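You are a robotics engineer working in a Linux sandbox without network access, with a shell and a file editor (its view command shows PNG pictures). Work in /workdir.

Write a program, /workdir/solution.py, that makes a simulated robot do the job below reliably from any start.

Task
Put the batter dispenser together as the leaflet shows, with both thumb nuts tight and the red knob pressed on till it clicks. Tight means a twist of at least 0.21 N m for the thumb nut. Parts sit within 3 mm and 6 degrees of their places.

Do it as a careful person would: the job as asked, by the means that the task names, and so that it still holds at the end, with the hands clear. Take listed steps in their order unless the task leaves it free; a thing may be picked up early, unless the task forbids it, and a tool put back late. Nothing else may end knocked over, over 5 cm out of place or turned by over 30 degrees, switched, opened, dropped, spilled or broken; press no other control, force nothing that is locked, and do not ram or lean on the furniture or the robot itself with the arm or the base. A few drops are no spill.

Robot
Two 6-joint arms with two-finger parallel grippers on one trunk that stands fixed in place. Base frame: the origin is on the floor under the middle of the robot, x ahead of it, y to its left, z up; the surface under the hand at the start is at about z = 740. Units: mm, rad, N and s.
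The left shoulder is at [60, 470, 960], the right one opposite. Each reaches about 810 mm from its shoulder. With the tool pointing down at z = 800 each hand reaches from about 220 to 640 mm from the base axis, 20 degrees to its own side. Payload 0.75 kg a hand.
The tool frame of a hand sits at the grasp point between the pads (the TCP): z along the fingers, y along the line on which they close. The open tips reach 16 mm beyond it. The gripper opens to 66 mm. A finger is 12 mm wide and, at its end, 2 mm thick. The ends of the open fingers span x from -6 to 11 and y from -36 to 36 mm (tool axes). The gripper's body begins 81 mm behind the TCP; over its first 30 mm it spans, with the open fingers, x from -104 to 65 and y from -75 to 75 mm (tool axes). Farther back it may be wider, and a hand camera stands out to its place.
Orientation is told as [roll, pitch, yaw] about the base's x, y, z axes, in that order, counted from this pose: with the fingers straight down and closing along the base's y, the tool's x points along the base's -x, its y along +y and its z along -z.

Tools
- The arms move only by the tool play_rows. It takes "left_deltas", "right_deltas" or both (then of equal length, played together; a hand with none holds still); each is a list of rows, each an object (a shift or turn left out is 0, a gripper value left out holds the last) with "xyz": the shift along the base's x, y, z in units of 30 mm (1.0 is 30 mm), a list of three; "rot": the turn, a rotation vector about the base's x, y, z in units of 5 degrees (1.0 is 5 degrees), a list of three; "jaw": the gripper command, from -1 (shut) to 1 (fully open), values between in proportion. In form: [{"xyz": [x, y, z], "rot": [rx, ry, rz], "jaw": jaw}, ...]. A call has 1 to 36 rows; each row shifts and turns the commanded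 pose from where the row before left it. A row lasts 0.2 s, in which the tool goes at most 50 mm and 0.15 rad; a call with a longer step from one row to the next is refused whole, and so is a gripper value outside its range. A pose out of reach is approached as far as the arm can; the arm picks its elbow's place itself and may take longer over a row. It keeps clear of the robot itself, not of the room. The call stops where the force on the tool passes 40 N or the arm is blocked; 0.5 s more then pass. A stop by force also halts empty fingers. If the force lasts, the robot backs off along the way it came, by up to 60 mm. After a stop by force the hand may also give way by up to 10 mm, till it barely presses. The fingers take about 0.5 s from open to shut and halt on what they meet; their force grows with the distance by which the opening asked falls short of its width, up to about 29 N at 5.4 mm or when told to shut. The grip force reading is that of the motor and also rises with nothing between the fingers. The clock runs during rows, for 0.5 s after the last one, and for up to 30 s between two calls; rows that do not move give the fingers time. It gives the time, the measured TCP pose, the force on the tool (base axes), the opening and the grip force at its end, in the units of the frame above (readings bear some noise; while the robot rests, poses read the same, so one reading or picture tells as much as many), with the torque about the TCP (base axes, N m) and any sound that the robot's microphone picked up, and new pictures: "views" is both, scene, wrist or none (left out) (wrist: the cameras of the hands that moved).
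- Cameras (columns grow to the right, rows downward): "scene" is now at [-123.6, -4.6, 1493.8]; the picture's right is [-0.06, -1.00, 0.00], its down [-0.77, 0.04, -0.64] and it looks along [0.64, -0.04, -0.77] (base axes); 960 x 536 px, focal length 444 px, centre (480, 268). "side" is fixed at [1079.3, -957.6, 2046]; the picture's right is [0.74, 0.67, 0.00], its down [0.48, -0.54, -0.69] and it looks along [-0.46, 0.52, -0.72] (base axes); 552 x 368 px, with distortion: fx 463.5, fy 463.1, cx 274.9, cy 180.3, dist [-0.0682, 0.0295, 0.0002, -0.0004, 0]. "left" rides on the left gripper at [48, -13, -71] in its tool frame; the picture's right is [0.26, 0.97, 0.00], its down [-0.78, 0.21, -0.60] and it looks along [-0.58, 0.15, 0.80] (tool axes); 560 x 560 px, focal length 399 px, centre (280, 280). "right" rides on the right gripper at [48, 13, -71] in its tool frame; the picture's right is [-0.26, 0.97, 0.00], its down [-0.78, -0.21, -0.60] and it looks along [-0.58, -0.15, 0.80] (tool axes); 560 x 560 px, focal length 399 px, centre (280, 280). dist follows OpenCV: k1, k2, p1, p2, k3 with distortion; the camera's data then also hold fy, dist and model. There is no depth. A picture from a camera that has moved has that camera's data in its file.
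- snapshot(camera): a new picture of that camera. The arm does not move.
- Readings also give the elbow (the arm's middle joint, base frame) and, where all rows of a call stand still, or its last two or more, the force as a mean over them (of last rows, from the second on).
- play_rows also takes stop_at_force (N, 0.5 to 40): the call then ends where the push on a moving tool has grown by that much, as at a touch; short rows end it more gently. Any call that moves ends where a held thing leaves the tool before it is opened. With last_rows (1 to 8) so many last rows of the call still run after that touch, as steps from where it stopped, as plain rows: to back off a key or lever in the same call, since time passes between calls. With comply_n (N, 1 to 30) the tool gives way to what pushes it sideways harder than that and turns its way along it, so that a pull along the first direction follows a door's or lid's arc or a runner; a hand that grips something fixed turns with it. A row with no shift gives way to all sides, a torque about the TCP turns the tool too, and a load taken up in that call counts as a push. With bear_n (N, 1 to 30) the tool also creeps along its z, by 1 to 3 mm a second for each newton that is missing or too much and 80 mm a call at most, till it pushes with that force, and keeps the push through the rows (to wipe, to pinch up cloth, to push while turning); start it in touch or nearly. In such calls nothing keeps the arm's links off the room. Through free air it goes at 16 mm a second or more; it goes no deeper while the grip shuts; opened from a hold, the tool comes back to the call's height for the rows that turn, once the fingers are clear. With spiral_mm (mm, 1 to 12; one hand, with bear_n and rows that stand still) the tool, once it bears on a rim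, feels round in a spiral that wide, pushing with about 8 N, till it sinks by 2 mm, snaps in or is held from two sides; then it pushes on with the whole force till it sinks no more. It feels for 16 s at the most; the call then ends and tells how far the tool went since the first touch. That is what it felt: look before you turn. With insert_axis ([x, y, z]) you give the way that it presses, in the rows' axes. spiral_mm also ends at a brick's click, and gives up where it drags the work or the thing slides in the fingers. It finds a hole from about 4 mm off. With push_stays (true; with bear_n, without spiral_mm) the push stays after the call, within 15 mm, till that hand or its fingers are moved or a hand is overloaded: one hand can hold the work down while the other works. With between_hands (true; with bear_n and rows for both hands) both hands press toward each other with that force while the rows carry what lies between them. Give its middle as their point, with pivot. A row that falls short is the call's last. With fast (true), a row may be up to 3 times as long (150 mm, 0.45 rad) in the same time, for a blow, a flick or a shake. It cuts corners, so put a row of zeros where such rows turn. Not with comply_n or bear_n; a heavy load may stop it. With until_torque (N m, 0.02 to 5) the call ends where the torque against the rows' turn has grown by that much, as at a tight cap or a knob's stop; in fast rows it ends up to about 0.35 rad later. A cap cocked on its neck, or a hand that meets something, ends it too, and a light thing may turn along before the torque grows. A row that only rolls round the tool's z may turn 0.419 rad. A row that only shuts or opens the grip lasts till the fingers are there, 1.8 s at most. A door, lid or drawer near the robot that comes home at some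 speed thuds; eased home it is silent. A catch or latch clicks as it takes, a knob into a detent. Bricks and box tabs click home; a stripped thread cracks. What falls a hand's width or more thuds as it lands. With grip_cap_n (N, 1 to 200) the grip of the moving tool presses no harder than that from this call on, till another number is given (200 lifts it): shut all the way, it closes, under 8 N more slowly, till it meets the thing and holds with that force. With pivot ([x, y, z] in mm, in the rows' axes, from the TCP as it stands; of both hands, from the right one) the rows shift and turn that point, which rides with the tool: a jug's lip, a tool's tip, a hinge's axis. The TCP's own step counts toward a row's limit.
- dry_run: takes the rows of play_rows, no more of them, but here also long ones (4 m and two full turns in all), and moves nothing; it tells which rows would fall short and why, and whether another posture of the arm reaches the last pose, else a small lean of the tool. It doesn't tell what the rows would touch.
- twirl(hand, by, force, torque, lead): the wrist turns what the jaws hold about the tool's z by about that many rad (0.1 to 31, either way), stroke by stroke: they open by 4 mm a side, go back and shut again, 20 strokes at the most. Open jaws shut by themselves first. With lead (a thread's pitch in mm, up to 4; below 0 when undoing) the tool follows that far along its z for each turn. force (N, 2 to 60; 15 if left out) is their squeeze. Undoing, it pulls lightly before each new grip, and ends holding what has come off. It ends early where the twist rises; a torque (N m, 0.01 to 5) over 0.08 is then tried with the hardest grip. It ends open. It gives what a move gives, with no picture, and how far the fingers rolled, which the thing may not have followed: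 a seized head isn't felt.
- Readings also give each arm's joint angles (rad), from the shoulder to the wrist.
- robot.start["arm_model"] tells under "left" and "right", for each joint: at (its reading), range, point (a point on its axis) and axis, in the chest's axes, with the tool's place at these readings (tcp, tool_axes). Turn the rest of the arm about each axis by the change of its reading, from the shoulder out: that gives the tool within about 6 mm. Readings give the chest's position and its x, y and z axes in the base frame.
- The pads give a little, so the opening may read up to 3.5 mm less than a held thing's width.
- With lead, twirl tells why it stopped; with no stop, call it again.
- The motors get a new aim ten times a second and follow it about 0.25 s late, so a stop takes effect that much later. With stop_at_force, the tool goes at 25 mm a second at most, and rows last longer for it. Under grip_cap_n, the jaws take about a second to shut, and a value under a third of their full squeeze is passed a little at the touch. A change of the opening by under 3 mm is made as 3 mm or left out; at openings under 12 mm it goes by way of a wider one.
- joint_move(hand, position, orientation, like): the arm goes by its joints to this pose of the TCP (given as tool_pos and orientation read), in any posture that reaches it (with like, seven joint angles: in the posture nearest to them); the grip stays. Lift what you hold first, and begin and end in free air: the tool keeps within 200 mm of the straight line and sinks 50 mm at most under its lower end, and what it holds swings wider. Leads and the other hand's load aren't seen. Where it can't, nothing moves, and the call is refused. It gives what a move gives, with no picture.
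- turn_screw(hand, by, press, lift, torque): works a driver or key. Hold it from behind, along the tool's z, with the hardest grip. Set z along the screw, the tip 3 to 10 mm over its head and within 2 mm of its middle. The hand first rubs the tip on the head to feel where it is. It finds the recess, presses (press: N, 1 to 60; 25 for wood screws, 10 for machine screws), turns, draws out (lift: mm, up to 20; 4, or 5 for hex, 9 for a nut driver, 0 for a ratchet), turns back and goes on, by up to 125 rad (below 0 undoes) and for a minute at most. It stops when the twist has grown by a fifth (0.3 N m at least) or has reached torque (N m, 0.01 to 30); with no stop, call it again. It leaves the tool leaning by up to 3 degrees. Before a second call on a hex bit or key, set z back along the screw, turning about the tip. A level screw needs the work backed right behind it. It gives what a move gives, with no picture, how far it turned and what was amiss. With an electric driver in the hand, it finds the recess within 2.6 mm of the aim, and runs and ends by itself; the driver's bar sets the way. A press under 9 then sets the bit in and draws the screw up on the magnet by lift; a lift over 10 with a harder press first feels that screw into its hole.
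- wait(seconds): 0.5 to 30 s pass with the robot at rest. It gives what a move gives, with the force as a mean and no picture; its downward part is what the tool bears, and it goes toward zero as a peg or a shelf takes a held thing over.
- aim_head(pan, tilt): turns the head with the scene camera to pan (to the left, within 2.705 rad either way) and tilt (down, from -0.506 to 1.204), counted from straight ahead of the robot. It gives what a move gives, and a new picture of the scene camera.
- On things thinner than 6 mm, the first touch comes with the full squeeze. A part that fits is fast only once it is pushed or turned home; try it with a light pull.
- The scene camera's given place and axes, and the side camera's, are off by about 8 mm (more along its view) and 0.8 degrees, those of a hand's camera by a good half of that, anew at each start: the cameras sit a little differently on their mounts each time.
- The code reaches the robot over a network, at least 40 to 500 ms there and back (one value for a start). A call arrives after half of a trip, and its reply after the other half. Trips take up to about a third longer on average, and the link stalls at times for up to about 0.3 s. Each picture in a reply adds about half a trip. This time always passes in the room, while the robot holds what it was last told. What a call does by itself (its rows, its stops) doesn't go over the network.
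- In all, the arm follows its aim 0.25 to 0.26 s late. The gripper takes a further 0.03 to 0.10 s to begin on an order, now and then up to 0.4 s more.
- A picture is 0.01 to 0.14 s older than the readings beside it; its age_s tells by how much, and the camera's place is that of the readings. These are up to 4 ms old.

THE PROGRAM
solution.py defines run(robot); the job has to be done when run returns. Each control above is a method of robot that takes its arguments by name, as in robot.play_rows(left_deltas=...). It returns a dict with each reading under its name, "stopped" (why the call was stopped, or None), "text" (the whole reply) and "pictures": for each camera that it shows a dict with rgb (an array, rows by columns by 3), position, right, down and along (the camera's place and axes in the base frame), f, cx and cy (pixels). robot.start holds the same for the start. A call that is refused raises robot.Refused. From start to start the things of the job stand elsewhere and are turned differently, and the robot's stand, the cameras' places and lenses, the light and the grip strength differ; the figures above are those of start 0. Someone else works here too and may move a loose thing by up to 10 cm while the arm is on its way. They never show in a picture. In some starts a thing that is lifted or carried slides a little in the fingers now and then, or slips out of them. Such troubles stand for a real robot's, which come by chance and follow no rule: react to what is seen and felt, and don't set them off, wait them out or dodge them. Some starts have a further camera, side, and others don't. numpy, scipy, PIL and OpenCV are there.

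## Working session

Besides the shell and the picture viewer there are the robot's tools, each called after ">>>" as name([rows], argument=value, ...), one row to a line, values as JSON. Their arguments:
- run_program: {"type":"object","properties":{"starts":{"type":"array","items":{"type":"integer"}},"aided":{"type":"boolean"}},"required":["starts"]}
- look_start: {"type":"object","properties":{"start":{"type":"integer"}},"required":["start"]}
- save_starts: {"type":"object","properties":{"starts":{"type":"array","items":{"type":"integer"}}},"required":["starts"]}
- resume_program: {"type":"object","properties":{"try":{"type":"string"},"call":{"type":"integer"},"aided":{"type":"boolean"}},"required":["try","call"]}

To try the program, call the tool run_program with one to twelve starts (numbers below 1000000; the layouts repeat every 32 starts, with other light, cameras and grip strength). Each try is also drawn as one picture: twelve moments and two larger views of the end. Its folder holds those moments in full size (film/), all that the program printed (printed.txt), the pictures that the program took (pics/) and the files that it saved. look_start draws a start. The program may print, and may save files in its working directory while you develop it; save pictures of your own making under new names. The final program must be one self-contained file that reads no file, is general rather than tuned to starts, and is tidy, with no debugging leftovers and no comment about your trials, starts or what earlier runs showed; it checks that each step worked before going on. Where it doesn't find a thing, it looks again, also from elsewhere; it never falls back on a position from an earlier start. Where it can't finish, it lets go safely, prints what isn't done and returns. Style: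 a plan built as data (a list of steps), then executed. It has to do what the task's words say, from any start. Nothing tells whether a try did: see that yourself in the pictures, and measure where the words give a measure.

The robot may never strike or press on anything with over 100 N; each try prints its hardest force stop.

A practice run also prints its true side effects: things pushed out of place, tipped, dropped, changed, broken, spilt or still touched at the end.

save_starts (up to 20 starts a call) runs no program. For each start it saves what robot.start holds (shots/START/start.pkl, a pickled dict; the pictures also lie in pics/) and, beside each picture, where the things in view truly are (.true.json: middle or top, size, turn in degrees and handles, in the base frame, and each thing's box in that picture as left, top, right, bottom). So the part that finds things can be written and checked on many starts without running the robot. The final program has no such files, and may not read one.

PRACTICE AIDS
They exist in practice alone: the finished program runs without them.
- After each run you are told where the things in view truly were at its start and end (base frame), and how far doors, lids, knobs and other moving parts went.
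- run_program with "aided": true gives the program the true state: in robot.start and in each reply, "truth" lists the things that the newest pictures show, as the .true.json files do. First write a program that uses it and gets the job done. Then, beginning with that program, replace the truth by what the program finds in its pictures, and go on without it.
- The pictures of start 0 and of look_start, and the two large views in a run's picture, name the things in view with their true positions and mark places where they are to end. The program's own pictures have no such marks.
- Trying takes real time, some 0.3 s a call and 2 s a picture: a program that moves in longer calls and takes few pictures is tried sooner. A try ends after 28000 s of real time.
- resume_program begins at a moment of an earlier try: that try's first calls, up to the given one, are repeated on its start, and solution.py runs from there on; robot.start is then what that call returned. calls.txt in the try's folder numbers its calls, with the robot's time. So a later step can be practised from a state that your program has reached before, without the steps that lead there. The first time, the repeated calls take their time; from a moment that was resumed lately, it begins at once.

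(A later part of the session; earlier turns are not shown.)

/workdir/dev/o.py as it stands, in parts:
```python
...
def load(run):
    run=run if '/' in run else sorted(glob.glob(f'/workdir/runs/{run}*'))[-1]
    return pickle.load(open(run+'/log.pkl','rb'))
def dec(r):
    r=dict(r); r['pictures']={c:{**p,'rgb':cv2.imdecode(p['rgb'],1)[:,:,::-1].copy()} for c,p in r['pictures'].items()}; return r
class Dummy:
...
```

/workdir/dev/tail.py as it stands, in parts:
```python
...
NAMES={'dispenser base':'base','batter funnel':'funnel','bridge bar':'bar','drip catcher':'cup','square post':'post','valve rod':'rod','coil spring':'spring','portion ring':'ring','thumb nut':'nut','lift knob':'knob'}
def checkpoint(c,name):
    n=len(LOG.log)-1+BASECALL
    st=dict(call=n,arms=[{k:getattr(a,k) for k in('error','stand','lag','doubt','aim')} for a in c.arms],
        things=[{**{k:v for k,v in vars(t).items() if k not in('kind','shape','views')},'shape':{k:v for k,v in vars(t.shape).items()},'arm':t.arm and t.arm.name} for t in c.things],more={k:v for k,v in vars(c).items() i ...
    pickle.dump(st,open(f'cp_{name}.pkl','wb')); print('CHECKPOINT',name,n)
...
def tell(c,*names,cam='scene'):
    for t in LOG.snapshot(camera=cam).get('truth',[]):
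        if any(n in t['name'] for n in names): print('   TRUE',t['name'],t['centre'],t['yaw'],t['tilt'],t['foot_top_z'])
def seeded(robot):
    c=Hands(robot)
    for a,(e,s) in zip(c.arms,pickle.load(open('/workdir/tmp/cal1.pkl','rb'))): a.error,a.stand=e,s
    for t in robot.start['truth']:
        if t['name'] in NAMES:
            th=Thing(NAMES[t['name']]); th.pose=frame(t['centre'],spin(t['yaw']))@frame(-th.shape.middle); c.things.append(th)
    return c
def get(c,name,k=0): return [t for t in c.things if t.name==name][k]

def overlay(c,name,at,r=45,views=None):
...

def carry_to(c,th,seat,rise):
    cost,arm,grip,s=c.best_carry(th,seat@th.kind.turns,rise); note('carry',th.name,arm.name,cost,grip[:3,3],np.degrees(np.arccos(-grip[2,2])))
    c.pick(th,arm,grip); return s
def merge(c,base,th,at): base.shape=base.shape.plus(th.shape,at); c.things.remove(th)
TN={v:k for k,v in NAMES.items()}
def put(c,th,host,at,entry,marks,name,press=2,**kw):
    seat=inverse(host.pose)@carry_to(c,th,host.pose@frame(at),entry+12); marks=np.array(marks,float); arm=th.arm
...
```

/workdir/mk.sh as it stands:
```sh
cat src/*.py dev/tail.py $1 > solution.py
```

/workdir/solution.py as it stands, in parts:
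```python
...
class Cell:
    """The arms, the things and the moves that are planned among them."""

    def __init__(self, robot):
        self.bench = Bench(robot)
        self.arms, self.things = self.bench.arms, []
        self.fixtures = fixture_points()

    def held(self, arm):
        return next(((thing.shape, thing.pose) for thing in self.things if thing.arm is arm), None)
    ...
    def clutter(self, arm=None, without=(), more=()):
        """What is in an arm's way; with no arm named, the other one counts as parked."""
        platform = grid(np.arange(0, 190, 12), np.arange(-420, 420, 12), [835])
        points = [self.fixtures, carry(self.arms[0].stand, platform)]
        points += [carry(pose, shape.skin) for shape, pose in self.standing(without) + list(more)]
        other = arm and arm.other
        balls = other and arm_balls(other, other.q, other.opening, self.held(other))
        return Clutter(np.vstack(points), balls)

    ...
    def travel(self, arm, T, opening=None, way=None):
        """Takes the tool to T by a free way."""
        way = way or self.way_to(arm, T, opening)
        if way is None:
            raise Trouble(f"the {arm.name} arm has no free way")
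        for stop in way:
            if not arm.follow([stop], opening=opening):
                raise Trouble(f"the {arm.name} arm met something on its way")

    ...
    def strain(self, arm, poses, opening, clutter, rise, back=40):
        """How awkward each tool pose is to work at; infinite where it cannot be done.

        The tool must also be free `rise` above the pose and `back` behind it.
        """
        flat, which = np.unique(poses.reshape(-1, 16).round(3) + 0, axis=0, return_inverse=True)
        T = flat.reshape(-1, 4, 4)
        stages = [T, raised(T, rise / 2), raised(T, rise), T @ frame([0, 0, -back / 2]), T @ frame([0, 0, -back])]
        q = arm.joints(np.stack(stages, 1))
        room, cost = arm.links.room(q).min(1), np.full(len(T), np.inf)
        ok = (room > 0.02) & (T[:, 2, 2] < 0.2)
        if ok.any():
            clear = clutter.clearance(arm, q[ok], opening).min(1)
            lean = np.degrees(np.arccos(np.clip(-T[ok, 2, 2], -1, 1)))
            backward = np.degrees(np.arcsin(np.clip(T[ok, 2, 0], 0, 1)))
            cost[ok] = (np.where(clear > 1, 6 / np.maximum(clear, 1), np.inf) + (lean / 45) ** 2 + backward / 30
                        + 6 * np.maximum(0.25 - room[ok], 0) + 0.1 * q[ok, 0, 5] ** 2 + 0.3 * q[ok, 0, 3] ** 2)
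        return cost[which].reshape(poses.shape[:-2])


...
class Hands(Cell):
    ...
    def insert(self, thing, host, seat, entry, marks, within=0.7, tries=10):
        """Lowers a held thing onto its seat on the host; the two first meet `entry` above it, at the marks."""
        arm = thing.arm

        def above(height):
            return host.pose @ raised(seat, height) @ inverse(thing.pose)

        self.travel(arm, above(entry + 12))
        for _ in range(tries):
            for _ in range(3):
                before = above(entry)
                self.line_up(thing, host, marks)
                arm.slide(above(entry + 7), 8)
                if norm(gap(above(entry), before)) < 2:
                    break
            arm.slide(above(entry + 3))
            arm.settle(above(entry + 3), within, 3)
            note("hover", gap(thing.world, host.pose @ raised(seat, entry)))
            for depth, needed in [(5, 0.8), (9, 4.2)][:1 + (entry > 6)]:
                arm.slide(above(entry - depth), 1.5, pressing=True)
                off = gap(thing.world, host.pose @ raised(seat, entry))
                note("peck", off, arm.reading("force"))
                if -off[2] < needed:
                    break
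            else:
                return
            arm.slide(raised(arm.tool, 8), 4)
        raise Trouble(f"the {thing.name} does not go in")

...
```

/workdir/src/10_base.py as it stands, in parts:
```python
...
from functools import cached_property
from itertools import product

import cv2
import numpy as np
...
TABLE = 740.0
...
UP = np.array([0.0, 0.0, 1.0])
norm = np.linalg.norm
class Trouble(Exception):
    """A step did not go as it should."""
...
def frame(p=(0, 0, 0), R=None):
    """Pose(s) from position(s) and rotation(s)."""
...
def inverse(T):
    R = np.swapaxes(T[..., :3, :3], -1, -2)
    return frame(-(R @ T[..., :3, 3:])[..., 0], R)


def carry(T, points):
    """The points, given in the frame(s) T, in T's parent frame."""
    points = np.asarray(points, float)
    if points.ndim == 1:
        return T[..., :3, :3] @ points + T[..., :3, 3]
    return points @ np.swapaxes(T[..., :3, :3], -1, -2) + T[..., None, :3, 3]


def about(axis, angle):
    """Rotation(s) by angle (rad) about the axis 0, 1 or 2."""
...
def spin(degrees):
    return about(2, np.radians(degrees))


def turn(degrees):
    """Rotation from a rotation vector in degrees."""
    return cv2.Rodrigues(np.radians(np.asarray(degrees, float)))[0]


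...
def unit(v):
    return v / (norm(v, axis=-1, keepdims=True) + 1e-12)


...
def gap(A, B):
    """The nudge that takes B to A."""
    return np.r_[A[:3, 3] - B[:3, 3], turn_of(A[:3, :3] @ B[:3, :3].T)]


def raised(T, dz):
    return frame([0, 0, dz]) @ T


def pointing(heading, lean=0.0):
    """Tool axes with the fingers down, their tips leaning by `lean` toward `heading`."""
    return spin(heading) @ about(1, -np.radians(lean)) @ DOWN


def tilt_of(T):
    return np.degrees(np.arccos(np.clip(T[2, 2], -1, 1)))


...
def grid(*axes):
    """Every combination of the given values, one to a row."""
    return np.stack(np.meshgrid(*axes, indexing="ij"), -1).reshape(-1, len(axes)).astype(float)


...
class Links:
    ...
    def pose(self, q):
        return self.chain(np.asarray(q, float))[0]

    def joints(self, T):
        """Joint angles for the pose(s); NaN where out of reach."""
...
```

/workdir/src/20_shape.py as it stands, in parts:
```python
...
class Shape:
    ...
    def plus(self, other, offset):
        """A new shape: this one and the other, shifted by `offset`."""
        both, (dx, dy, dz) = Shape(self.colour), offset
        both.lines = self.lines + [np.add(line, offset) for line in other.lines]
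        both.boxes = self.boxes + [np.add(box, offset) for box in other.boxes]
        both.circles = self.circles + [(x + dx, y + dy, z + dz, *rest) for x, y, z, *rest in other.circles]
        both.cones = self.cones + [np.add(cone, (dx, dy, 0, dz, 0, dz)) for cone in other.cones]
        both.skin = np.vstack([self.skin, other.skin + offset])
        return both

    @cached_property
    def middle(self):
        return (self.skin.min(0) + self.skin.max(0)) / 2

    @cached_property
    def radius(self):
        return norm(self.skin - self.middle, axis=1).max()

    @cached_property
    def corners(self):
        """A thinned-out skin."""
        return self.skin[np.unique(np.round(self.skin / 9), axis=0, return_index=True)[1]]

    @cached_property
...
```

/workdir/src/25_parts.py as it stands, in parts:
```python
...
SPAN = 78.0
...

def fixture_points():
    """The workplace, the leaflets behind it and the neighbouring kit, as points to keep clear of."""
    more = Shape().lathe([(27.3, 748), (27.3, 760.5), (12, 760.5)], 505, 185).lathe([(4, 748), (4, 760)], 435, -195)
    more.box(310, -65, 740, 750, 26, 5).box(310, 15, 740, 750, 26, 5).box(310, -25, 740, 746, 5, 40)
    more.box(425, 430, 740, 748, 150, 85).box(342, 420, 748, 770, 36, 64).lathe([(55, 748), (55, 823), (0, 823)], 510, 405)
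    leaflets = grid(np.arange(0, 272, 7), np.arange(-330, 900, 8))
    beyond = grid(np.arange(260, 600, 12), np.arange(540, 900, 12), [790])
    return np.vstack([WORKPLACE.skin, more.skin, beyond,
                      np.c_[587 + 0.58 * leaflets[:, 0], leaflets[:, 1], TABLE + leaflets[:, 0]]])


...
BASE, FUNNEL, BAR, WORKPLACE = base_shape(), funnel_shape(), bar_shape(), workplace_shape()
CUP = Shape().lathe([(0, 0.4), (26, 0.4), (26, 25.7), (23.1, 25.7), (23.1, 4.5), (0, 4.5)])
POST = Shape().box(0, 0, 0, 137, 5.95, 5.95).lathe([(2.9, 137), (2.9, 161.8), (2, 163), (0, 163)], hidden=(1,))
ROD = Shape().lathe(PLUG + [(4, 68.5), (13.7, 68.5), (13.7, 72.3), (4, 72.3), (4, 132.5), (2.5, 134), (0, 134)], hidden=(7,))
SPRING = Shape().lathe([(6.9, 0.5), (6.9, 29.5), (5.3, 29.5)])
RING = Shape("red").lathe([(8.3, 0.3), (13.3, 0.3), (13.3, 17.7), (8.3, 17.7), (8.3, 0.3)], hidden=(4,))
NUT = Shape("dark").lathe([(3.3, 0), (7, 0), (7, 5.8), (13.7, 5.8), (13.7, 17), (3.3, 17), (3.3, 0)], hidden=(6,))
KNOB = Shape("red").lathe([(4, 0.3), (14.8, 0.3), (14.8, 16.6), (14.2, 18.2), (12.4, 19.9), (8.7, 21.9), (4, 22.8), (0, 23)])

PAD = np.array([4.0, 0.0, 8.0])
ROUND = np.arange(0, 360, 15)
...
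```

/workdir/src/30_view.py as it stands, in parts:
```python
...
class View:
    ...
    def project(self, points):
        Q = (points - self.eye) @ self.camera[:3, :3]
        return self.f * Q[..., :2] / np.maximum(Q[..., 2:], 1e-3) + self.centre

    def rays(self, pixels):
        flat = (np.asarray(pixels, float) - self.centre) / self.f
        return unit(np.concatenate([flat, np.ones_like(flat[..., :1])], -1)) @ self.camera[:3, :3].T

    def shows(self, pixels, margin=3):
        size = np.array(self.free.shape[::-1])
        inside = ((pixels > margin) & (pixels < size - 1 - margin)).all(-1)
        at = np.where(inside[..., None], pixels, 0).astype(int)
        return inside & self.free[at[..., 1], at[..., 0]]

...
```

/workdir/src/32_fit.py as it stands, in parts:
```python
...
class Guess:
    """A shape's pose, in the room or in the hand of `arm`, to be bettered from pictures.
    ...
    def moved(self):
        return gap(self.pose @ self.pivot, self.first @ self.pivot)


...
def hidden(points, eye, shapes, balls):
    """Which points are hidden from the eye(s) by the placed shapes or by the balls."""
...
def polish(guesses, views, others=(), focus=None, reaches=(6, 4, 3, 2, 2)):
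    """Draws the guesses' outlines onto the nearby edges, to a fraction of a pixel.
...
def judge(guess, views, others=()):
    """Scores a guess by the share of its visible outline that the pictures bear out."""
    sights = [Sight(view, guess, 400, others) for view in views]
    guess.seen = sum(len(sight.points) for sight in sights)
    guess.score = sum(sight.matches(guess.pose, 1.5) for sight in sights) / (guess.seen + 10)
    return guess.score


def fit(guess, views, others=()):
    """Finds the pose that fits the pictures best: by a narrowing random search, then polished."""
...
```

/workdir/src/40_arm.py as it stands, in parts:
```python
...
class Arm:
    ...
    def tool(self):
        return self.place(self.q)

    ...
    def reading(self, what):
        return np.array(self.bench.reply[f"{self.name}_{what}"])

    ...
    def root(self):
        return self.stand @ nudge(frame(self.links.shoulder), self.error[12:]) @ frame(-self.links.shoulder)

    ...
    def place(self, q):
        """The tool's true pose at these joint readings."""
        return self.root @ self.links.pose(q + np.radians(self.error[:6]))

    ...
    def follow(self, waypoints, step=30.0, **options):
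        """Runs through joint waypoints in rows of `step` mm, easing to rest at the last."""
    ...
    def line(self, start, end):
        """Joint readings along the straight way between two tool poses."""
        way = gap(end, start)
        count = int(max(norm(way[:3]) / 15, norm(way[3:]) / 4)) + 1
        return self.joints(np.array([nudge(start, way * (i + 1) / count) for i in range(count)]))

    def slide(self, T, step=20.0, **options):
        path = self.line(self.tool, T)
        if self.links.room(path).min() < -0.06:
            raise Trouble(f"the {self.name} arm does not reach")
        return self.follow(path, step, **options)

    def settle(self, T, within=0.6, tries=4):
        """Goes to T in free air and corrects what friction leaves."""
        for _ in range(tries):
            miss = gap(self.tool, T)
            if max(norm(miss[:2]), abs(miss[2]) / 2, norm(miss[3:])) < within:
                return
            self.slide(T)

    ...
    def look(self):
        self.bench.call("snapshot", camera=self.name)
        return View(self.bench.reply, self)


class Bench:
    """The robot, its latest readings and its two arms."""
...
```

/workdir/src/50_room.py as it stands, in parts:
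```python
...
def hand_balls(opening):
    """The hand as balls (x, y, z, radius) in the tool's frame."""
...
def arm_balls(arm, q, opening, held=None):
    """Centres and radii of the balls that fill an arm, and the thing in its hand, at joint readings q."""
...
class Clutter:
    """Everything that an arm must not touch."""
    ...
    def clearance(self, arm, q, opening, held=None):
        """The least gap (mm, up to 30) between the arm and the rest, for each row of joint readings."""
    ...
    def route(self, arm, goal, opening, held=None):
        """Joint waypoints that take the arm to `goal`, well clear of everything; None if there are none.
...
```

```bash
cd /workdir && grep -l until_torque dev/*.py; f=$(grep -l until_torque dev/e*.py | tail -1); cat $f; for d in runs/02[01]* runs/019*; do echo $d; grep -v ^truly $d/printed.txt | cut -c1-170 | tail -12; done
```

```text
dev/e13.py
def run(robot):
    b,L,R=setup(robot)
    B=frame([423.3,-20.35,740],spin(-87.4))
    try:
        L.grip(44); P=carry(B,[-78,0,173+11]); h0,h1,tilt=1,-99,25
        G=lambda h:frame(P,ori(h,tilt))@frame([0,0,-9])
        L.slide(up(L.tool(),10)); L.swing(up(G(h0),10)); L.slide(G(h0)); 
        for k in range(60):
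            L.settle(G(h0),tol=.8,tries=2); L.grip(0,n=2)
            r=L.play(arc(L,P,h0,h1,tilt,dz=-.4),until_torque=.25,press=True); info(L,G(h1),f'turn {k}'); stop=r['stopped']
            L.grip(44,n=2)
            if k%6==5 or stop:
                t=[t for t in b.call('snapshot',camera='right')['truth'] if t['centre'][0]>400 and('nut' in t['name'] or 'base' in t['name'])]
                print([(x['centre'],x['yaw'],x['tilt']) for x in t]); P[2]=t[-1]['centre'][2]+2.5
            if stop: break
            L.play(arc(L,P,h1,h0,tilt))
    finally: b.save()
runs/020_start1
  File "solution.py", line 809, in run
    try: experiment(LOG)
         ~~~~~~~~~~^^^^^
  File "solution.py", line 824, in experiment
    go(L,frame([330,150,1050],pointing(-55,75))); L.look()
    ~~^^^^^^^^^^^^^^^^^^^^^^^^^^^^^^^^^^^^^^^^^^
  File "solution.py", line 816, in go
    q=a.joints(T); assert a.links.room(q)>0,q
                          ^^^^^^^^^^^^^^^^^
AssertionError: [-0.77 -0.25  2.4  -2.55  0.42  2.61]

calls 16 cpu 0
runs/021_start1
[ -6.   -7.    0.2   5.2   1.8  -6.5 -11.1]
[ -6.5  -7.1  -0.1   4.1   2.1  -9.1 -12.2]
[ -7.   -7.3   0.2   2.2   2.2  -7.6 -12.5]
[ -7.5  -6.9   0.3   1.4  -6.6  -7.4 -11.9]
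[ -8.   -6.9  -0.9   2.5  -7.4  -9.2 -10.4]
[ -8.5  -6.9  -1.5   1.3  -7.3  -7.5 -10.5]
[ -9.   -7.4  -1.8   1.   -6.1  -9.  -13.6]
[ -9.5  -7.6  -2.2   1.2  -8.2 -10.7 -13.3]
[-10.  -10.1  -1.8  -0.4  -6.8  -9.5 -16.5]
[-10.  -10.3  -1.9  -1.4  -6.6  -8.5 -16.8]
[-10.   -9.5  -3.1   0.2  -7.9 -10.7 -14.3]
calls 64 cpu 1
runs/019_start1
  File "solution.py", line 809, in run
    try: experiment(LOG)
         ~~~~~~~~~~^^^^^
  File "solution.py", line 822, in experiment
    go(L,frame([300,120,930],pointing(-70,65))); L.look()
    ~~^^^^^^^^^^^^^^^^^^^^^^^^^^^^^^^^^^^^^^^^^
  File "solution.py", line 816, in go
    q=a.joints(T); assert a.links.room(q)>0,q
                          ^^^^^^^^^^^^^^^^^
AssertionError: [-0.77  0.08  2.43 -2.32  0.66  2.61]

calls 16 cpu 0
```

```bash
cd /workdir && for d in $(grep -l "turn 0" runs/*/printed.txt); do echo $d; cut -c1-200 $d | grep -v "^truly, at the start" | tail -14; done; grep "^truly, at the end" runs/014*/printed.txt | head -2 | cut -c1-1500; python3 - <<'E'
exec(open('/workdir/dev/o.py').read())
L=load('027'); print(L[-3]['text']); print(L[-3].keys()); print(L[0]['truth'][:3] if 'truth' in L[0] else L[1]['truth'][:2])
b=Bench(Dummy(dec(load('025')[0]))); a=b.arms[0].links; print(a.upper,a.fore,a.hand,a.shoulder)
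E
```

```text
runs/018_start1/printed.txt
70 turn 12 [ 3.65  2.44  1.81 -1.66  0.83  0.81] F [-1.6, 2.6, -0.1] M [0.13, -0.07, -0.02] w 26.5 25.0 {}
75 turn 13 [ 3.28  1.18  2.8  -1.59  0.98  0.56] F [0.3, -0.4, 0.4] M [0.01, -0.07, -0.02] w 26.8 24.9 {}
79 turn 14 [ 3.56 -0.34  2.63 -1.61  1.    0.67] F [4.5, -2.6, 1.0] M [0.12, -0.04, -0.05] w 27.0 25.0 {}
83 turn 15 [ 3.51 -0.7   3.44 -1.97  1.17  0.37] F [-5.1, 4.0, 0.8] M [-0.25, -0.07, 0.03] w 26.2 25.1 {}
89 turn 16 [ 3.25  0.15  3.11 -1.6   0.87  0.26] F [0.5, 0.5, -0.1] M [0.15, -0.02, -0.11] w 26.5 25.0 {}
93 turn 17 [ 3.55  0.36  2.62 -1.5   0.88  0.66] F [2.0, -1.2, -0.3] M [0.11, -0.12, -0.03] w 27.0 25.0 {}
[([423.0, -20.0, 759.0], -88.0, 0), ([420.0, 57.0, 916.0], 113.0, 0)]
100 turn 18 [ 2.8   0.67  2.59 -1.54  0.75  0.27] F [-0.5, 0.1, 1.3] M [0.1, -0.07, -0.07] w 26.5 24.8 {}
106 turn 19 [ 3.87  1.5   1.55 -1.61  1.07  0.3 ] F [-7.6, 7.0, 0.2] M [-0.01, -0.17, 0.06] w 26.2 25.2 {}
112 turn 20 [ 3.53  0.89  1.97 -1.58  0.8   0.13] F [2.6, -2.3, -1.1] M [0.11, -0.05, -0.03] w 26.8 24.7 {}
118 turn 21 [ 2.63  1.19  2.97 -1.58  1.37  1.09] F [-3.5, 3.4, 1.5] M [-0.05, 0.0, 0.14] w 26.8 24.7 {}
STOP stopped in row 4 (left hand): the torque grew by the amount asked; the commanded pose is now the measured one []
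124 turn 22 [-3.47 -0.04 -0.48 -0.82  1.42 79.87] F [-4.3, 6.9, 0.0] M [-0.31, -0.09, -0.06] w 26.2 25.3 {'stopped': 'stopped in row 4 (left hand): the torque grew by the amount asked; the commanded p
[([423.0, -20.0, 759.0], -88.0, 0), ([420.0, 57.0, 915.0], 86.0, 0)]
time: 406.3
left_tool_pos: [276.8, 420.5, 1025.4]
left_orientation: [0.023, -0.108, -0.208]
left_force: [-1.4, 0.1, -0.2]
left_mean force: [-0.9, 0.82, 0.26]
left_wrist_torque: [-0.09, 0.04, 0.02]
left_gripper_width: 65.8
left_finger_force: 0.0
left_joint angles: [0.25, -0.522, 0.0, 2.18, -0.028, 1.377, 0.047]
left_elbow: [-35.1, 493.9, 1249.9]
right_tool_pos: [456.7, -227.3, 773.9]
right_orientation: [0.003, -0.195, 0.555]
right_force: [0.6, 0.7, 0.3]
right_mean force: [-0.06, 0.3, -0.43]
right_wrist_torque: [-0.02, -0.01, 0.03]
right_gripper_width: 14.2
right_finger_force: 14.7
right_joint angles: [0.548, 0.571, 0.0, 1.777, 0.009, 0.599, -0.016]
right_elbow: [241.0, -360.1, 1180.2]
right joints allow a turn about the tool's z of: [2.967, -2.967]
chest position: [0.1, -0.0, 960.1]
chest axes: [[1.0, 0.0, 0.0], [0.0, 1.0, 0.0], [0.0, 0.0, 1.0]]
dict_keys(['stopped', 'text', 'time', 'left_tool_pos', 'left_orientation', 'left_force', 'left_mean force', 'left_wrist_torque', 'left_gripper_width', 'left_finger_force', 'left_joint angles', 'left_elbow', 'right_tool_pos', 'right_orientation', 'right_force', 'right_mean force', 'right_wrist_torque', 'right_gripper_width', 'right_finger_force', 'right_joint angles', 'right_elbow', "right joints allow a turn about the tool's z of", 'chest position', 'chest axes', 'truth', 'control', 'kw', 'pictures'])
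[{'name': 'dispenser base', 'centre': [423.0, -20.0, 759.0], 'size': [190.0, 110.0, 38.0], 'yaw': -87.0, 'tilt': 0, 'foot_top_z': [740.0, 778.0]}, {'name': 'drip catcher', 'centre': [423.0, -21.0, 767.0], 'size': [52.0, 52.0, 26.0], 'yaw': -27.0, 'tilt': 0, 'foot_top_z': [754.0, 780.0]}, {'name': 'square post', 'centre': [420.0, 57.0, 835.0], 'size': [12.0, 12.0, 163.0], 'yaw': 3.0, 'tilt': 0, 'foot_top_z': [754.0, 917.0]}]
305.8691550320169 299.98458293719034 199.83383096963334 [ 60.1 470.  960.1]
```

```bash
cd /workdir && python3 - <<'E'
p='/workdir/src/25_parts.py'; s=open(p).read()
s=s[:s.index("PAD = np.array")].rstrip()+"\n"
open(p,'w').write(s)
E
cat > src/55_kinds.py <<'E'

# ---------------------------------------------------------------- the parts, and how they are held

PAD = np.array([4.0, 0.0, 8.0])
ROUND = np.arange(0, 360, 15)
LEANS = np.r_[np.arange(-40, 81, 10), np.arange(90, 301, 15)]


def holds(points, headings=ROUND, leans=LEANS, short=0.0):
    """Tool poses, in a part's frame, whose pads' middle is at one of its points, or `short` of it."""
    points = [(0, 0, point) if np.isscalar(point) else point for point in points]
    return np.array([frame(point, pointing(heading, lean)) @ frame(-PAD - short * UP)
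                     for point in points for heading in headings for lean in leans])


class Kind:
    """A sort of part: its shape, how it may be held, and the turns that leave it looking the same.

    `slim` are further grips, with the very fingertips, for when it lies flat.
    """

    def __init__(self, shape, width, grips, turns=ROUND, flips=False, slim=(), force=200, spare=14):
        self.shape, self.width, self.force, self.opening = shape, width, force, min(66, width + spare)
        self.turns = frame(R=spin(np.array(turns, float)))
        if flips:
            self.turns = np.vstack([self.turns, self.turns @ frame(2 * shape.middle, about(0, np.pi))])
        every, balls = np.array([*grips, *slim]), hand_balls(self.opening)
        free = (cKDTree(shape.skin).query(carry(every, balls[:, :3]))[0] - balls[:, 3]).min(1) > 1.5
        self.grips, self.costs = every[free], 1.5 * (np.arange(len(every)) >= len(grips))[free]


RIM = np.vstack([holds([spin(a) @ [54.2, 0, 96]], [a - 90, a + 90], LEANS[:13])
                 for a in np.outer([1, -1], np.arange(36, 145, 18)).flat])
ALONG_BAR = np.array([(x, 0, 9) for x in (-40, -20, 0, 20, 40)])
KINDS = {
    "base": Kind(BASE, 22, holds([(SPAN, 0, 28)], [0], [0]), [0, 180]),
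    "cup": Kind(CUP, 52, holds([16]), force=14),
    "post": Kind(POST, 12, holds([75, 95, 115], ROUND[::6]), ROUND[::6], slim=holds([75, 95], ROUND[::6], short=6)),
    "funnel": Kind(FUNNEL, 3, RIM, [0, 180], spare=22),
    "rod": Kind(ROD, 8, holds([108, 122])),
    "spring": Kind(SPRING, 15, holds([20]), flips=True, slim=holds([17], short=5), force=14),
    "ring": Kind(RING, 27, holds([12]), flips=True, slim=holds([10], short=4)),
    "bar": Kind(BAR, 26, holds(ALONG_BAR, [0, 180]), [0, 180], slim=holds(ALONG_BAR + 3 * UP, [0, 180])),
    "nut": Kind(NUT, 27, holds([12]), slim=holds([12], short=4)),
    "knob": Kind(KNOB, 30, holds([12]), slim=holds([12], short=4)),
}


class Thing:
    """One part, and where it is: at `pose` in the room, at `pose` in the hand of `arm`, or not known."""

    def __init__(self, name):
        self.name, self.kind, self.shape = name, KINDS[name], KINDS[name].shape
        self.pose = self.arm = self.last_seen = None
        self.views, self.mounted = [], False

    @property
    def world(self):
        return self.pose if self.arm is None else self.arm.tool @ self.pose

    @property
    def centre(self):
        return carry(self.world, self.shape.middle)

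    def guess(self, scale=1.0):
        """A guess at its pose that allows for `scale` times the usual straying."""
        if self.arm is not None:
            spread = [1.2, 0.6, 1.2, 2.4, 2.4, 2.4] if self.name == "funnel" else [0.9, 0.3, 0.9, 0.9, 2.4, 0.9]
            return Guess(self.shape, self.pose, scale * np.array(spread), carry(inverse(self.pose), PAD), self.arm)
        if self.name == "base":
            return Guess(self.shape, self.pose, [scale, scale, 0.7, 0.15, 0.15, 0.4 * scale], (0, 0, 0))
        if self.name == "rod" and self.mounted:
            return Guess(self.shape, self.pose, [scale, scale, 0.8, scale, scale, 0.1], (0, 0, 12))
        return Guess(self.shape, self.pose, scale * np.array([2, 2, 1.2, 2.5, 2.5, 2.5]))

    def lose(self):
        self.last_seen, self.pose, self.arm, self.views = self.centre, None, None, []
E
cat > src/60_cell.py <<'E'

# ---------------------------------------------------------------- the two arms at the workplace

def note(*words):
    pass


class Cell:
    """The arms, the things and the moves that are planned among them."""

    def __init__(self, robot):
        self.bench = Bench(robot)
        self.arms, self.things = self.bench.arms, []
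        self.fixtures = fixture_points()

    def held(self, arm):
        return next((thing for thing in self.things if thing.arm is arm), None)

    def load(self, arm):
        thing = self.held(arm)
        return thing and (thing.shape, thing.pose)

    def scenery(self, without=()):
        """Shapes and poses of the things whose places are known."""
        return [(t.shape, t.world) for t in self.things if t.pose is not None and t not in without]

    def clutter(self, arm=None, without=(), more=()):
        """What is in an arm's way; with no arm named, the other one counts as parked."""
        platform = grid(np.arange(0, 190, 12), np.arange(-420, 420, 12), [835])
        shapes = self.scenery([*without, *(thing for thing in self.things if thing.arm)]) + list(more)
        points = [self.fixtures, carry(self.arms[0].stand, platform)] + [carry(pose, s.skin) for s, pose in shapes]
        balls = arm and arm_balls(arm.other, arm.other.q, arm.other.opening, self.load(arm.other))
        return Clutter(np.vstack(points), balls)

    def way_to(self, arm, T, opening=None):
        goal = arm.joints(T)
        if arm.links.room(goal) < -0.04:
            return None
        return self.clutter(arm).route(arm, goal, max(arm.opening, opening or 0), self.load(arm))

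    def travel(self, arm, T, opening=None, way=None):
        """Takes the tool to T by a free way; the other arm makes room if it has to."""
        way = way or self.way_to(arm, T, opening)
        if way is None and self.park(arm.other):
            way = self.way_to(arm, T, opening)
        if way is None:
            raise Trouble(f"the {arm.name} arm has no free way")
        for stop in way:
            if not arm.follow([stop], opening=opening):
                raise Trouble(f"the {arm.name} arm was stopped on its way")

    def park(self, arm):
        """Takes an arm to its resting place, if there is a way; tells whether it moved."""
        way = norm(gap(arm.tool, arm.rest)[:3]) > 30 and self.way_to(arm, arm.rest)
        if way:
            self.travel(arm, arm.rest, way=way)
        return bool(way)

    def strain(self, arm, poses, opening, clutter, rise, back=45):
        """How awkward each tool pose is to work at; infinite where it cannot be done.

        The tool must also be free `rise` above the pose and `back` behind it.
        """
        flat, which = np.unique(poses.reshape(-1, 16).round(3) + 0, axis=0, return_inverse=True)
        T = flat.reshape(-1, 4, 4)
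        stages = [T, raised(T, rise / 2), raised(T, rise), T @ frame([0, 0, -back / 2]), T @ frame([0, 0, -back])]
        q = arm.joints(np.stack(stages, 1))
        room, cost = arm.links.room(q).min(1), np.full(len(T), np.inf)
        ok = (room > 0.02) & (T[:, 2, 2] < 0.2)
        if ok.any():
            clear = clutter.clearance(arm, q[ok], opening).min(1)
            lean = np.degrees(np.arccos(np.clip(-T[ok, 2, 2], -1, 1)))
            backward = np.degrees(np.arcsin(np.clip(T[ok, 2, 0], 0, 1)))
            cost[ok] = (np.where(clear > 1, 6 / np.maximum(clear, 1), np.inf) + (lean / 45) ** 2 + backward / 30
                        + 8 * np.maximum(0.25 - room[ok], 0) + 0.1 * q[ok, 0, 5] ** 2 + 0.3 * q[ok, 0, 3] ** 2)
        return cost[which].reshape(poses.shape[:-2])

    def vantages(self, arm, points, apart=(), nearest=130):
        """The best tool poses for seeing the points, from another side than the eyes `apart`."""
        view, centre, other = arm.first_view, points.mean(0), arm.other
        heading, lean, far = grid(ROUND, [-20, 0, 15, 30, 45, 60], nearest * np.array([1, 1.3, 1.65, 2.1])).T
        aim = view.rays([280, 170]) @ view.tools[arm][:3, :3]
        R = pointing(heading, lean)
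        T = frame(centre - far[:, None] * (R @ aim) - R @ view.mount[:3, 3], R)
        T = T[arm.links.room(arm.joints(T)) > 0.06]
        T = T[self.clutter(arm).clearance(arm, arm.joints(T), 66) > 24] if len(T) else T
        if len(T) == 0:
            return []
        eyes = carry(T, view.mount[:3, 3])
        near = points + 14 * unit(eyes[:, None] - points)
        covered = hidden(near.reshape(-1, 3), np.repeat(eyes, len(points), 0), self.scenery(),
                         arm_balls(other, other.q, other.opening)).reshape(len(T), -1)
        seen = view.shows(view.project(carry(view.tools[arm] @ inverse(T), points)), 50) & ~covered
        ways = unit(eyes - centre)
        cost = (norm(eyes - centre, axis=1) / 150 + 4 * (1 - seen.mean(1)) + 3 * (ways[:, 2] - 0.7) ** 2
                + 0.2 * norm(arm.joints(T) - arm.q, axis=1))
        for eye in apart:
            cost += 1.5 * (ways @ unit(eye - centre)) ** 2
        return [T[i] for i in np.argsort(cost)[:2] if seen[i].any()]

    def watch(self, arm, points, apart=(), nearest=130):
        """Points an empty hand's camera at the points; gives its view in a list, empty if there is none."""
        for T in self.vantages(arm, np.atleast_2d(points), apart, nearest):
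            if norm(gap(T, arm.tool)) > 7 or arm.opening < 60:
                way = self.way_to(arm, T, 66)
                if way is None:
                    continue
                self.travel(arm, T, 66, way)
            return [arm.look()]
        return []

    def withdraw(self, arm):
        """Draws the hand straight away from whatever it is close to."""
        clutter, T, choices = self.clutter(arm), arm.tool, []
        for up, back in grid([0, 20, 45], [0, 25, 45, 70])[1:]:
            end = raised(T, up) @ frame([0, 0, -back])
            path = arm.line(T, end)
            if arm.links.room(path).min() > -0.04:
                clear = clutter.clearance(arm, path, arm.opening, self.load(arm))
                choices.append((3 * min(clear.min(), 4) + min(clear[-1], 18) - 0.05 * (up + back), len(choices), end))
        if choices:
            arm.slide(max(choices)[2], 12)
E
cat > src/70_skills.py <<'E'

# ---------------------------------------------------------------- picking up and moving parts

class Hands(Eyes):
    """Gets a part into a hand, in a grip in which it can be put in its place."""

    def carry_costs(self, thing, arm, start, ends, rise, clutter):
        """The strain of taking the thing from `start` to each of the `ends` (rows) in each grip (columns)."""
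        kind, costs = thing.kind, np.full((len(ends), len(thing.kind.grips)), np.inf)
        take = self.strain(arm, start @ kind.grips, kind.opening, clutter, 30) + kind.costs
        usable = np.isfinite(take)
        if usable.any():
            put = self.strain(arm, ends[:, None] @ kind.grips[usable], kind.opening - 4, clutter, rise)
            costs[:, usable] = take[usable] + put
        return costs

    def best_carry(self, thing, start, end, rise, clutter):
        """The strain, arm and grip of the easiest direct carry."""
        choices = []
        for arm in self.arms:
            costs = self.carry_costs(thing, arm, start, end @ thing.kind.turns, rise, clutter).min(0)
            choices.append((costs.min(), arm, thing.kind.grips[costs.argmin()]))
        return min(choices, key=lambda choice: choice[0])

    def free_spots(self, thing, clutter):
        """Poses in which the thing could be left standing, the handiest first."""
        reach = norm(thing.shape.skin[:, :2], axis=1).max()
        spots = grid(np.arange(262, 570, 22), np.arange(-300, 260, 22))
        rim = spots[:, None] + (reach + 6) * spin(ROUND[::2])[:, :2, 0] * [0.2 if thing.name == "bar" else 1, 1]
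        spots = np.c_[spots, ground(spots)][np.ptp(ground(rim), axis=1) == 0]
        tall = clutter.tree.data[clutter.tree.data[:, 2] > TABLE + 8.5]
        room = cKDTree(tall[:, :2]).query(spots[:, :2])[0] - min(reach, 55)
        spots, room = spots[room > 16], room[room > 16]
        far = sum(norm(spots - arm.root[:3, 3] - arm.links.shoulder, axis=1) ** 2 for arm in self.arms) ** 0.5
        chosen = []
        for spot in spots[np.argsort(far - 4 * np.minimum(room, 40))]:
            if all(norm(spot - other) > 50 for other in chosen):
                chosen.append(spot)
        return frame(np.reshape(chosen, (-1, 3)), spin(90.0))

    def relay(self, thing, end, rise, later=()):
        """Sets the thing down where it can be carried to `end` from, also with the shapes `later` in place."""
        now, then = self.clutter(without=[thing]), self.clutter(without=[thing], more=later)
        lying = about(0, np.pi / 2)
        for rest in [np.eye(4)] + [frame(thing.shape.radius_flat * UP, lying)] * (tilt_of(thing.world) > 110):
            best = (np.inf,)
            for count, spot in enumerate(self.free_spots(thing, then)[:16]):
                if count >= 5 and best[0] < 7:
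                    break
                cost, arm, grip = self.best_carry(thing, thing.pose, spot @ rest, 30, now)
                if cost < best[0] and rest[2, 2] == 1:
                    cost += self.best_carry(thing, spot, end, rise, then)[0]
                best = min(best, (cost, arm, grip, spot @ rest), key=lambda choice: choice[0])
            if best[0] < np.inf:
                note("relay", thing.name, best[0], best[1].name, best[3][:3, 3])
                self.pick(thing, *best[1:3])
                return self.leave(thing, best[3])
        raise Trouble(f"the {thing.name} cannot be reached")

    def pick(self, thing, arm, grip):
        self.park(arm.other)
        self.travel(arm, thing.pose @ grip @ frame([0, 0, -45]), thing.kind.opening)
        self.confirm(thing, arm.look())
        T = thing.pose @ grip
        for back, within in [(20, 1.5), (0, 1.2)]:
            if not arm.slide(T @ frame([0, 0, -back]), 8):
                raise Trouble(f"the hand met something near the {thing.name}")
            arm.settle(T @ frame([0, 0, -back]), within, 2)
        before = arm.tool
        width = arm.grip(0, thing.kind.force)
        note("gripped", thing.name, width, gap(before, T))
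        if abs(width - thing.kind.width + 0.5) > 3:
            arm.grip(thing.kind.opening)
            self.withdraw(arm)
            thing.lose()
            raise Trouble(f"the fingers missed the {thing.name}")
        thing.pose, thing.arm, thing.views = inverse(before) @ thing.pose, arm, []
        thing.pose[1, 3] -= carry(thing.pose, carry(grip, PAD))[1]
        arm.slide(raised(arm.tool, 30), 6)
        self.feel(thing)
        self.refit(thing, [arm.look()], (1.7, 4))

    def feel(self, thing):
        """Makes sure that the thing is still between the fingers."""
        if thing.arm.opening < max(thing.kind.width - 6, 1.5):
            thing.lose()
            raise Trouble(f"the {thing.name} slipped from the fingers")

    def best_end(self, thing, end, rise):
        """Of the poses that look like `end`, the one that the held thing is most easily brought to, if any."""
        ends, clutter = end @ thing.kind.turns, self.clutter()
        costs = self.strain(thing.arm, ends @ inverse(thing.pose), thing.kind.opening - 4, clutter, rise, 25)
        return ends[costs.argmin()] if costs.min() < np.inf else None

    def leave(self, thing, spot):
        """Stands the held thing on the table."""
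        arm, end = thing.arm, self.best_end(thing, spot, 20)
        if end is None:
            raise Trouble(f"the {thing.name} cannot be set down")
        self.travel(arm, raised(end, 25) @ inverse(thing.pose))
        self.feel(thing)
        self.refit(thing, [arm.look()], (1, 4))
        T = end @ inverse(thing.pose)
        arm.slide(raised(T, 6), 8)
        arm.settle(raised(T, 6), 1, 2)
        arm.slide(raised(T, -2), 1.5, pressing=True)
        self.let_go(thing)
        self.confirm(thing, arm.look())

    def let_go(self, thing):
        arm = thing.arm
        thing.pose, thing.arm = thing.world, None
        arm.grip(thing.kind.opening - 4)
        self.withdraw(arm)

    def fetch(self, thing, end, rise):
        """Gets the thing in hand, by way of the table where need be; gives the pose to bring it to."""
        for _ in range(4):
            if thing.arm is None:
                self.locate(thing)
                cost, arm, grip = self.best_carry(thing, thing.pose, end, rise, self.clutter(without=[thing]))
                note("carry", thing.name, arm.name, cost, grip[:3, 3], np.degrees(np.arccos(-grip[2, 2])))
                if cost == np.inf:
                    self.relay(thing, end, rise)
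                    continue
                self.pick(thing, arm, grip)
            chosen = self.best_end(thing, end, rise - 8)
            if chosen is not None:
                return chosen
            self.put_aside(thing)
        raise Trouble(f"no grip on the {thing.name} will do")

    def put_aside(self, thing):
        """Stands a held thing on any free spot."""
        for spot in self.free_spots(thing, self.clutter()):
            if self.best_end(thing, spot, 20) is not None:
                return self.leave(thing, spot)
        raise Trouble(f"there is no room to set the {thing.name} down")
E
cat > src/65_eyes.py <<'E'

# ---------------------------------------------------------------- finding things

class Eyes(Cell):
    """Finds out where things are."""

    def refit(self, thing, views, scales, good=0.5):
        """Fits a thing to the views, searching ever wider; tells whether it was seen."""
        best = None
        for scale in scales:
            guess = fit(thing.guess(scale), views, self.scenery([thing]))
            note("refit", thing.name, scale, guess.moved, guess.doubt, guess.score, guess.seen)
            best = guess if best is None or guess.score > best.score + 0.05 else best
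            if best.score > good:
                break
        if best.score > 0.7 * good:
            thing.pose = best.pose
        return best.score > 0.7 * good

    def confirm(self, thing, view):
        """Makes sure from a new view that a loose thing is still where it was, and betters its pose."""
        before = thing.pose
        if not self.refit(thing, [view], (1, 3), 0.6):
            thing.lose()
            raise Trouble(f"the {thing.name} is no longer where it was")
        alone, thing.pose = thing.guess(), before
        both = fit(thing.guess(), thing.views[-3:] + [view], self.scenery([thing]))
        agrees = judge(both, [view], self.scenery([thing])) > judge(alone, [view], self.scenery([thing])) - 0.15
        thing.pose, thing.views = (both.pose, thing.views + [view]) if agrees else (alone.pose, [view])

    def locate(self, thing):
        pass
E
cat > src/80_build.py <<'E'

# ---------------------------------------------------------------- putting parts together

class Gate(NamedTuple):
    """Where a part that is lowered onto its seat first meets its `host`: at the host's `marks`, `height` above the seat."""
    host: str
    height: float
    marks: list


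class Seat(NamedTuple):
    """A part's place on the base, and the gates on its way down. It is let go `drop` above that place."""
    part: str
    at: tuple
    gates: list
    drop: float = -2.0
    within: float = 0.7


class Builder(Hands):
    """Does the steps of the plan."""

    def named(self, name):
        return next(thing for thing in self.things if thing.name == name)

    def line_up(self, thing, host, marks, scale=1.0):
        """Looks at a part and its host with both hands, and fits the two to each other."""
        arm, marks = thing.arm or self.last_arm, carry(host.pose, marks)
        views = [arm.look()]
        for mark in sorted(marks, key=lambda mark: norm(mark - arm.other.tool[:3, 3])):
            views += self.watch(arm.other, mark, [views[0].eye])
        seen = [self.refit(part, views, scales) for part, scales in [(host, (1, 4)), (thing, (scale, 4))]]
        guesses, others = [host.guess(), thing.guess()], self.scenery([thing, host])
        polish(guesses, views, others, marks, reaches=(4, 3, 2, 2))
        for part, guess, found in zip((host, thing), guesses, seen):
            note("  lined", part.name, guess.moved, guess.doubt)
            if found:
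                part.pose = guess.pose
        self.last = views
        return seen

    def target(self, seat, host, turned):
        """Where the part is to end: on the base's seat, or wherever the rod that it goes over stands."""
        T = self.named("base").pose @ frame(seat.at) @ turned
        if host.name == "rod":
            T[:2, 3] = carry(host.pose, ROD_TIP)[:2]
        return T

    def pass_gate(self, thing, seat, gate, turned):
        """Aims the held part at a gate and lowers it through, trying again where it catches."""
        arm, host = thing.arm, self.named(gate.host)

        def entry(height):
            return raised(self.target(seat, host, turned), gate.height + height)

        def go(height, step, **options):
            arm.slide(entry(height) @ inverse(thing.pose), step, **options)

        for _ in range(10):
            for _ in range(3):
                before = entry(0) @ inverse(thing.pose)
                self.feel(thing)
                if not all(self.line_up(thing, host, gate.marks)):
                    raise Trouble(f"the {thing.name} or its place is not to be seen")
                go(7, 8)
                if norm(gap(entry(0) @ inverse(thing.pose), before)) < 2:
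                    break
            go(3, 8)
            arm.settle(entry(3) @ inverse(thing.pose), seat.within, 3)
            note("hover", gap(thing.world, entry(0)))
            for depth, needed in [(5, 0.8), (9, 4.2)] if gate.height > 6 else [(5, 1.5)]:
                go(-depth, 1.5, pressing=True)
                note("peck", gap(thing.world, entry(0)), arm.reading("force"))
                if gap(entry(0), thing.world)[2] < needed:
                    break
            else:
                return
            arm.slide(raised(arm.tool, 7), 4)
        raise Trouble(f"the {thing.name} does not go in")

    def mount(self, seat):
        """Takes a loose part to its seat."""
        base, first = self.named("base"), seat.gates[0]
        thing = self.choose(seat)
        end = base.pose @ frame(seat.at)
        turned = inverse(end) @ self.fetch(thing, raised(end, max(seat.drop, 0)), first.height + 16 - max(seat.drop, 0))
        turned[:3, 3] -= max(seat.drop, 0) * UP
        arm = self.last_arm = thing.arm
        self.travel(arm, raised(self.target(seat, self.named(first.host), turned), first.height + 12) @ inverse(thing.pose))
        for gate in seat.gates:
            self.pass_gate(thing, seat, gate, turned)
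        host = self.named(gate.host)
        arm.slide(raised(self.target(seat, host, turned), seat.drop) @ inverse(thing.pose), 2.5, pressing=True)
        self.line_up(thing, host, gate.marks, 1.7)
        off = gap(thing.world, self.target(seat, host, turned))
        note("seated", off)
        if norm(off[:2]) > 4 or off[2] > max(seat.drop, 0) + 4:
            arm.slide(raised(arm.tool, first.height + 12 - off[2]), 5)
            raise Trouble(f"the {thing.name} did not reach its seat")
        self.let_go(thing)
        thing.pose = self.target(seat, host, turned)
        seen = self.line_up(thing, host, gate.marks)[1]
        off = gap(thing.pose, self.target(seat, host, turned))
        note("left", off)
        thing.mounted = True
        if thing.name not in ("rod", "nut", "knob"):
            host.shape = host.shape.plus(thing.shape, np.subtract(seat.at, ROD_SEAT if host.name == "rod" else 0))
            self.things.remove(thing)
        return thing

    def choose(self, seat):
        loose = [thing for thing in self.things if thing.name == seat.part and not thing.mounted]
        return next((thing for thing in loose if thing.arm), loose[0])

    def stroke(self, nut):
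        """The arm and the row of tool poses, in the nut's frame, that give the nut the best turn."""
        clutter, best = self.clutter(without=[nut]), (-np.inf, None, None)
        leans, headings = np.arange(0, 51, 10), np.arange(360, -180, -15)
        grips = holds([12], headings, leans).reshape(len(headings), len(leans), 4, 4).swapaxes(0, 1)
        for arm in self.arms:
            for row, costs in zip(grips, self.strain(arm, nut.pose @ grips, 44, clutter, 10, 30)):
                for start, count in product(range(24), range(4, 12)):
                    merit = min(count, 9) / 2 - costs[start:start + count].max()
                    best = max(best, (merit, arm, row[start:start + count]), key=lambda choice: choice[0])
        if best[1] is None:
            raise Trouble("no hand can turn the nut")
        return best[1:]

    def tighten(self, seat, torque=0.3):
        base = self.named("base")
        nut = min((t for t in self.things if t.name == "nut" and t.mounted), key=lambda t: norm(t.centre - carry(base.pose, seat.at)))
        nut.pose = base.pose @ frame(seat.at)
        arm, grips = self.stroke(nut)
        note("stroke", arm.name, len(grips), np.degrees(np.arccos(-grips[0, 2, 2])))
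        self.park(arm.other)
        self.travel(arm, nut.pose @ grips[0] @ frame([0, 0, -30]), 44)
        stops = 0
        for _ in range(60):
            arm.slide(nut.pose @ grips[0], 8)
            arm.settle(nut.pose @ grips[0], 1.2, 2)
            width, start = arm.grip(0), arm.tool
            sunk = 15 * (len(grips) - 1) / 360
            free = arm.follow(arm.joints(raised(nut.pose, -sunk) @ grips[1:]), pressing=True, until_torque=torque)
            turned = -gap(arm.tool, start)[5]
            note("turn", width, turned, gap(arm.tool, nut.pose @ grips[-1]), arm.reading("wrist_torque"), self.bench.reply["stopped"])
            nut.pose = raised(nut.pose, -min(turned / 360, inverse(base.pose)[2] @ nut.pose[:, 3] - NUT_TIGHT))
            arm.grip(44)
            stops = 0 if free else stops + 1
            if stops == 2:
                break
            arm.follow(arm.joints(nut.pose @ grips[:max(1, int(turned / 15))][::-1]))
        self.withdraw(arm)


ROD_TIP, ROD_SEAT, NUT_TIGHT = (0, 0, 134), (0, 0, 56), 166.8
STUDS = [(-SPAN, 0, 177), (SPAN, 0, 177)]
SEATS = dict(
    cup=Seat("cup", (0, 0, 14), [Gate("base", 4, [(0, 0, 18)])], within=1),
    post0=Seat("post", (-SPAN, 0, 14), [Gate("base", 24, [(-SPAN, 0, 38)])]),
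    post1=Seat("post", (SPAN, 0, 14), [Gate("base", 24, [(SPAN, 0, 38)])]),
    funnel=Seat("funnel", (0, 0, 54), [Gate("base", 26, STUDS)]),
    rod=Seat("rod", ROD_SEAT, [Gate("base", 105, [(0, 0, 165)])], within=3),
    spring=Seat("spring", (0, 0, 128.3), [Gate("rod", 61.7, [ROD_TIP])], drop=6),
    ring=Seat("ring", (0, 0, 128.3), [Gate("rod", 61.7, [ROD_TIP])], drop=6, within=1.2),
    bar=Seat("bar", (0, 0, 159), [Gate("rod", 31, [ROD_TIP]), Gate("base", 18, STUDS)]),
    nut0=Seat("nut", (-SPAN, 0, 173), [Gate("base", 4, STUDS[:1])]),
    nut1=Seat("nut", (SPAN, 0, 173), [Gate("base", 4, STUDS[1:])]),
    knob=Seat("knob", (0, 0, 186), [Gate("rod", 4, [ROD_TIP])]),
)
E
python3 - <<'E'
def rep(a,b):
    global s
    assert a in s,a
    s=s.replace(a,b)
p='/workdir/src/10_base.py'; s=open(p).read()
rep("from itertools import product\n","from itertools import product\nfrom typing import NamedTuple\n"); open(p,'w').write(s)
p='/workdir/src/25_parts.py'; s=open(p).read()
rep("def fixture_points():",'''def ground(spots):
    """The height of the table, or of a board on it, at these places."""
    x, y = spots[..., 0], spots[..., 1]
    return TABLE + 8.0 * ((abs(x - 424.7) < 149.3) & ((abs(y + 232.2) < 82.1) | (abs(y - 182) < 82)))


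def fixture_points():''')
open(p,'w').write(s)
p='/workdir/src/20_shape.py'; s=open(p).read()
rep('''    @cached_property
    def corners''','''    @cached_property
    def radius_flat(self):
        return abs(self.skin[:, 1]).max()

    @cached_property
    def corners''')
open(p,'w').write(s)
p='/workdir/dev/tail.py'; s=open(p).read()
s=s[:s.index("def carry_to")]+"TN={v:k for k,v in NAMES.items()}\n"
rep("c=Hands(robot)","c=Builder(robot)")
rep("if k not in('kind','shape','views')}","if k not in('kind','shape','views')}")
open(p,'w').write(s)
E
cat > dev/e27.py <<'E'
def experiment(robot):
    c=seeded(robot); L,R=c.arms; base=get(c,'base')
    c.park(R); vs=[]
    for T in(frame([330,60,900],pointing(-50,20)),frame([360,-20,900],pointing(-10,15)),frame([330,250,880],pointing(-90,10))):
        c.travel(L,T); vs.append(L.look())
    c.refit(base,vs[:2],[2]); cup=get(c,'cup'); c.refit(cup,vs[2:],[4]); cup.views=vs[2:]
    def refind(th):
        ts=[t for t in LOG.snapshot(camera='scene')['truth'] if t['name']==TN[th.name]]
        t=min(ts,key=lambda t:norm(t['centre']-th.last_seen)); th.pose=frame(t['centre'],spin(t['yaw']))@frame(-th.shape.middle); note('refound',t)
    c.locate=lambda th: th.pose is None and refind(th)
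    for name,seat in SEATS.items():
        for attempt in range(2):
            try: th=c.mount(seat); break
            except Trouble as e:
                note('TROUBLE',e)
                if attempt: raise
        overlay(c,name,carry(base.pose,[seat.at])+[0,0,seat.gates[-1].height],40); tell(c,TN[seat.part],'rod')
        checkpoint(c,name)
        if seat.part=='nut': c.tighten(seat); tell(c,'nut','base'); checkpoint(c,name+'t')
    arm=c.last_arm; knob=get(c,'knob'); rod=get(c,'rod')
    cl=c.clutter(without=[knob]); top=carry(rod.pose,ROD_TIP)+[0,0,19]
    ch=[(co,a,T) for a in c.arms for T,co in zip(*(lambda T:(T,c.strain(a,T,0,cl,10,20)))(frame(top)@holds([0],ROUND,[0,10,20,30],short=8)))]
    co,arm,T=min(ch,key=lambda x:x[0]); note('press',arm.name,co,np.degrees(np.arccos(-T[2,2])))
    c.park(arm.other); c.travel(arm,raised(T,15),0); arm.settle(raised(T,8),1); checkpoint(c,'press')
    for d in range(0,45,5):
        arm.slide(raised(T,-d),2,pressing=True); r=c.bench.reply; note(d,gap(arm.tool,T),arm.reading('force'),r['stopped'],[l for l in r['text'].split('\n') if 'sound' in l or 'click' in l],[k for k in r if 'sound' in k]); tell(c,'knob','base')
        if r['stopped'] or 'click' in r['text']: break
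    arm.slide(raised(T,20),4)
E
sh mk.sh dev/e27.py; time python3 -c "exec(open('dev/o.py').read()); print({k:len(v.grips) for k,v in KINDS.items()})"
```

```text
{'base': 1, 'cup': 672, 'post': 472, 'funnel': 252, 'rod': 1104, 'spring': 1344, 'ring': 1344, 'bar': 424, 'nut': 1344, 'knob': 1344}
real	0m0.773s
user	0m0.663s
sys	0m0.077s
```

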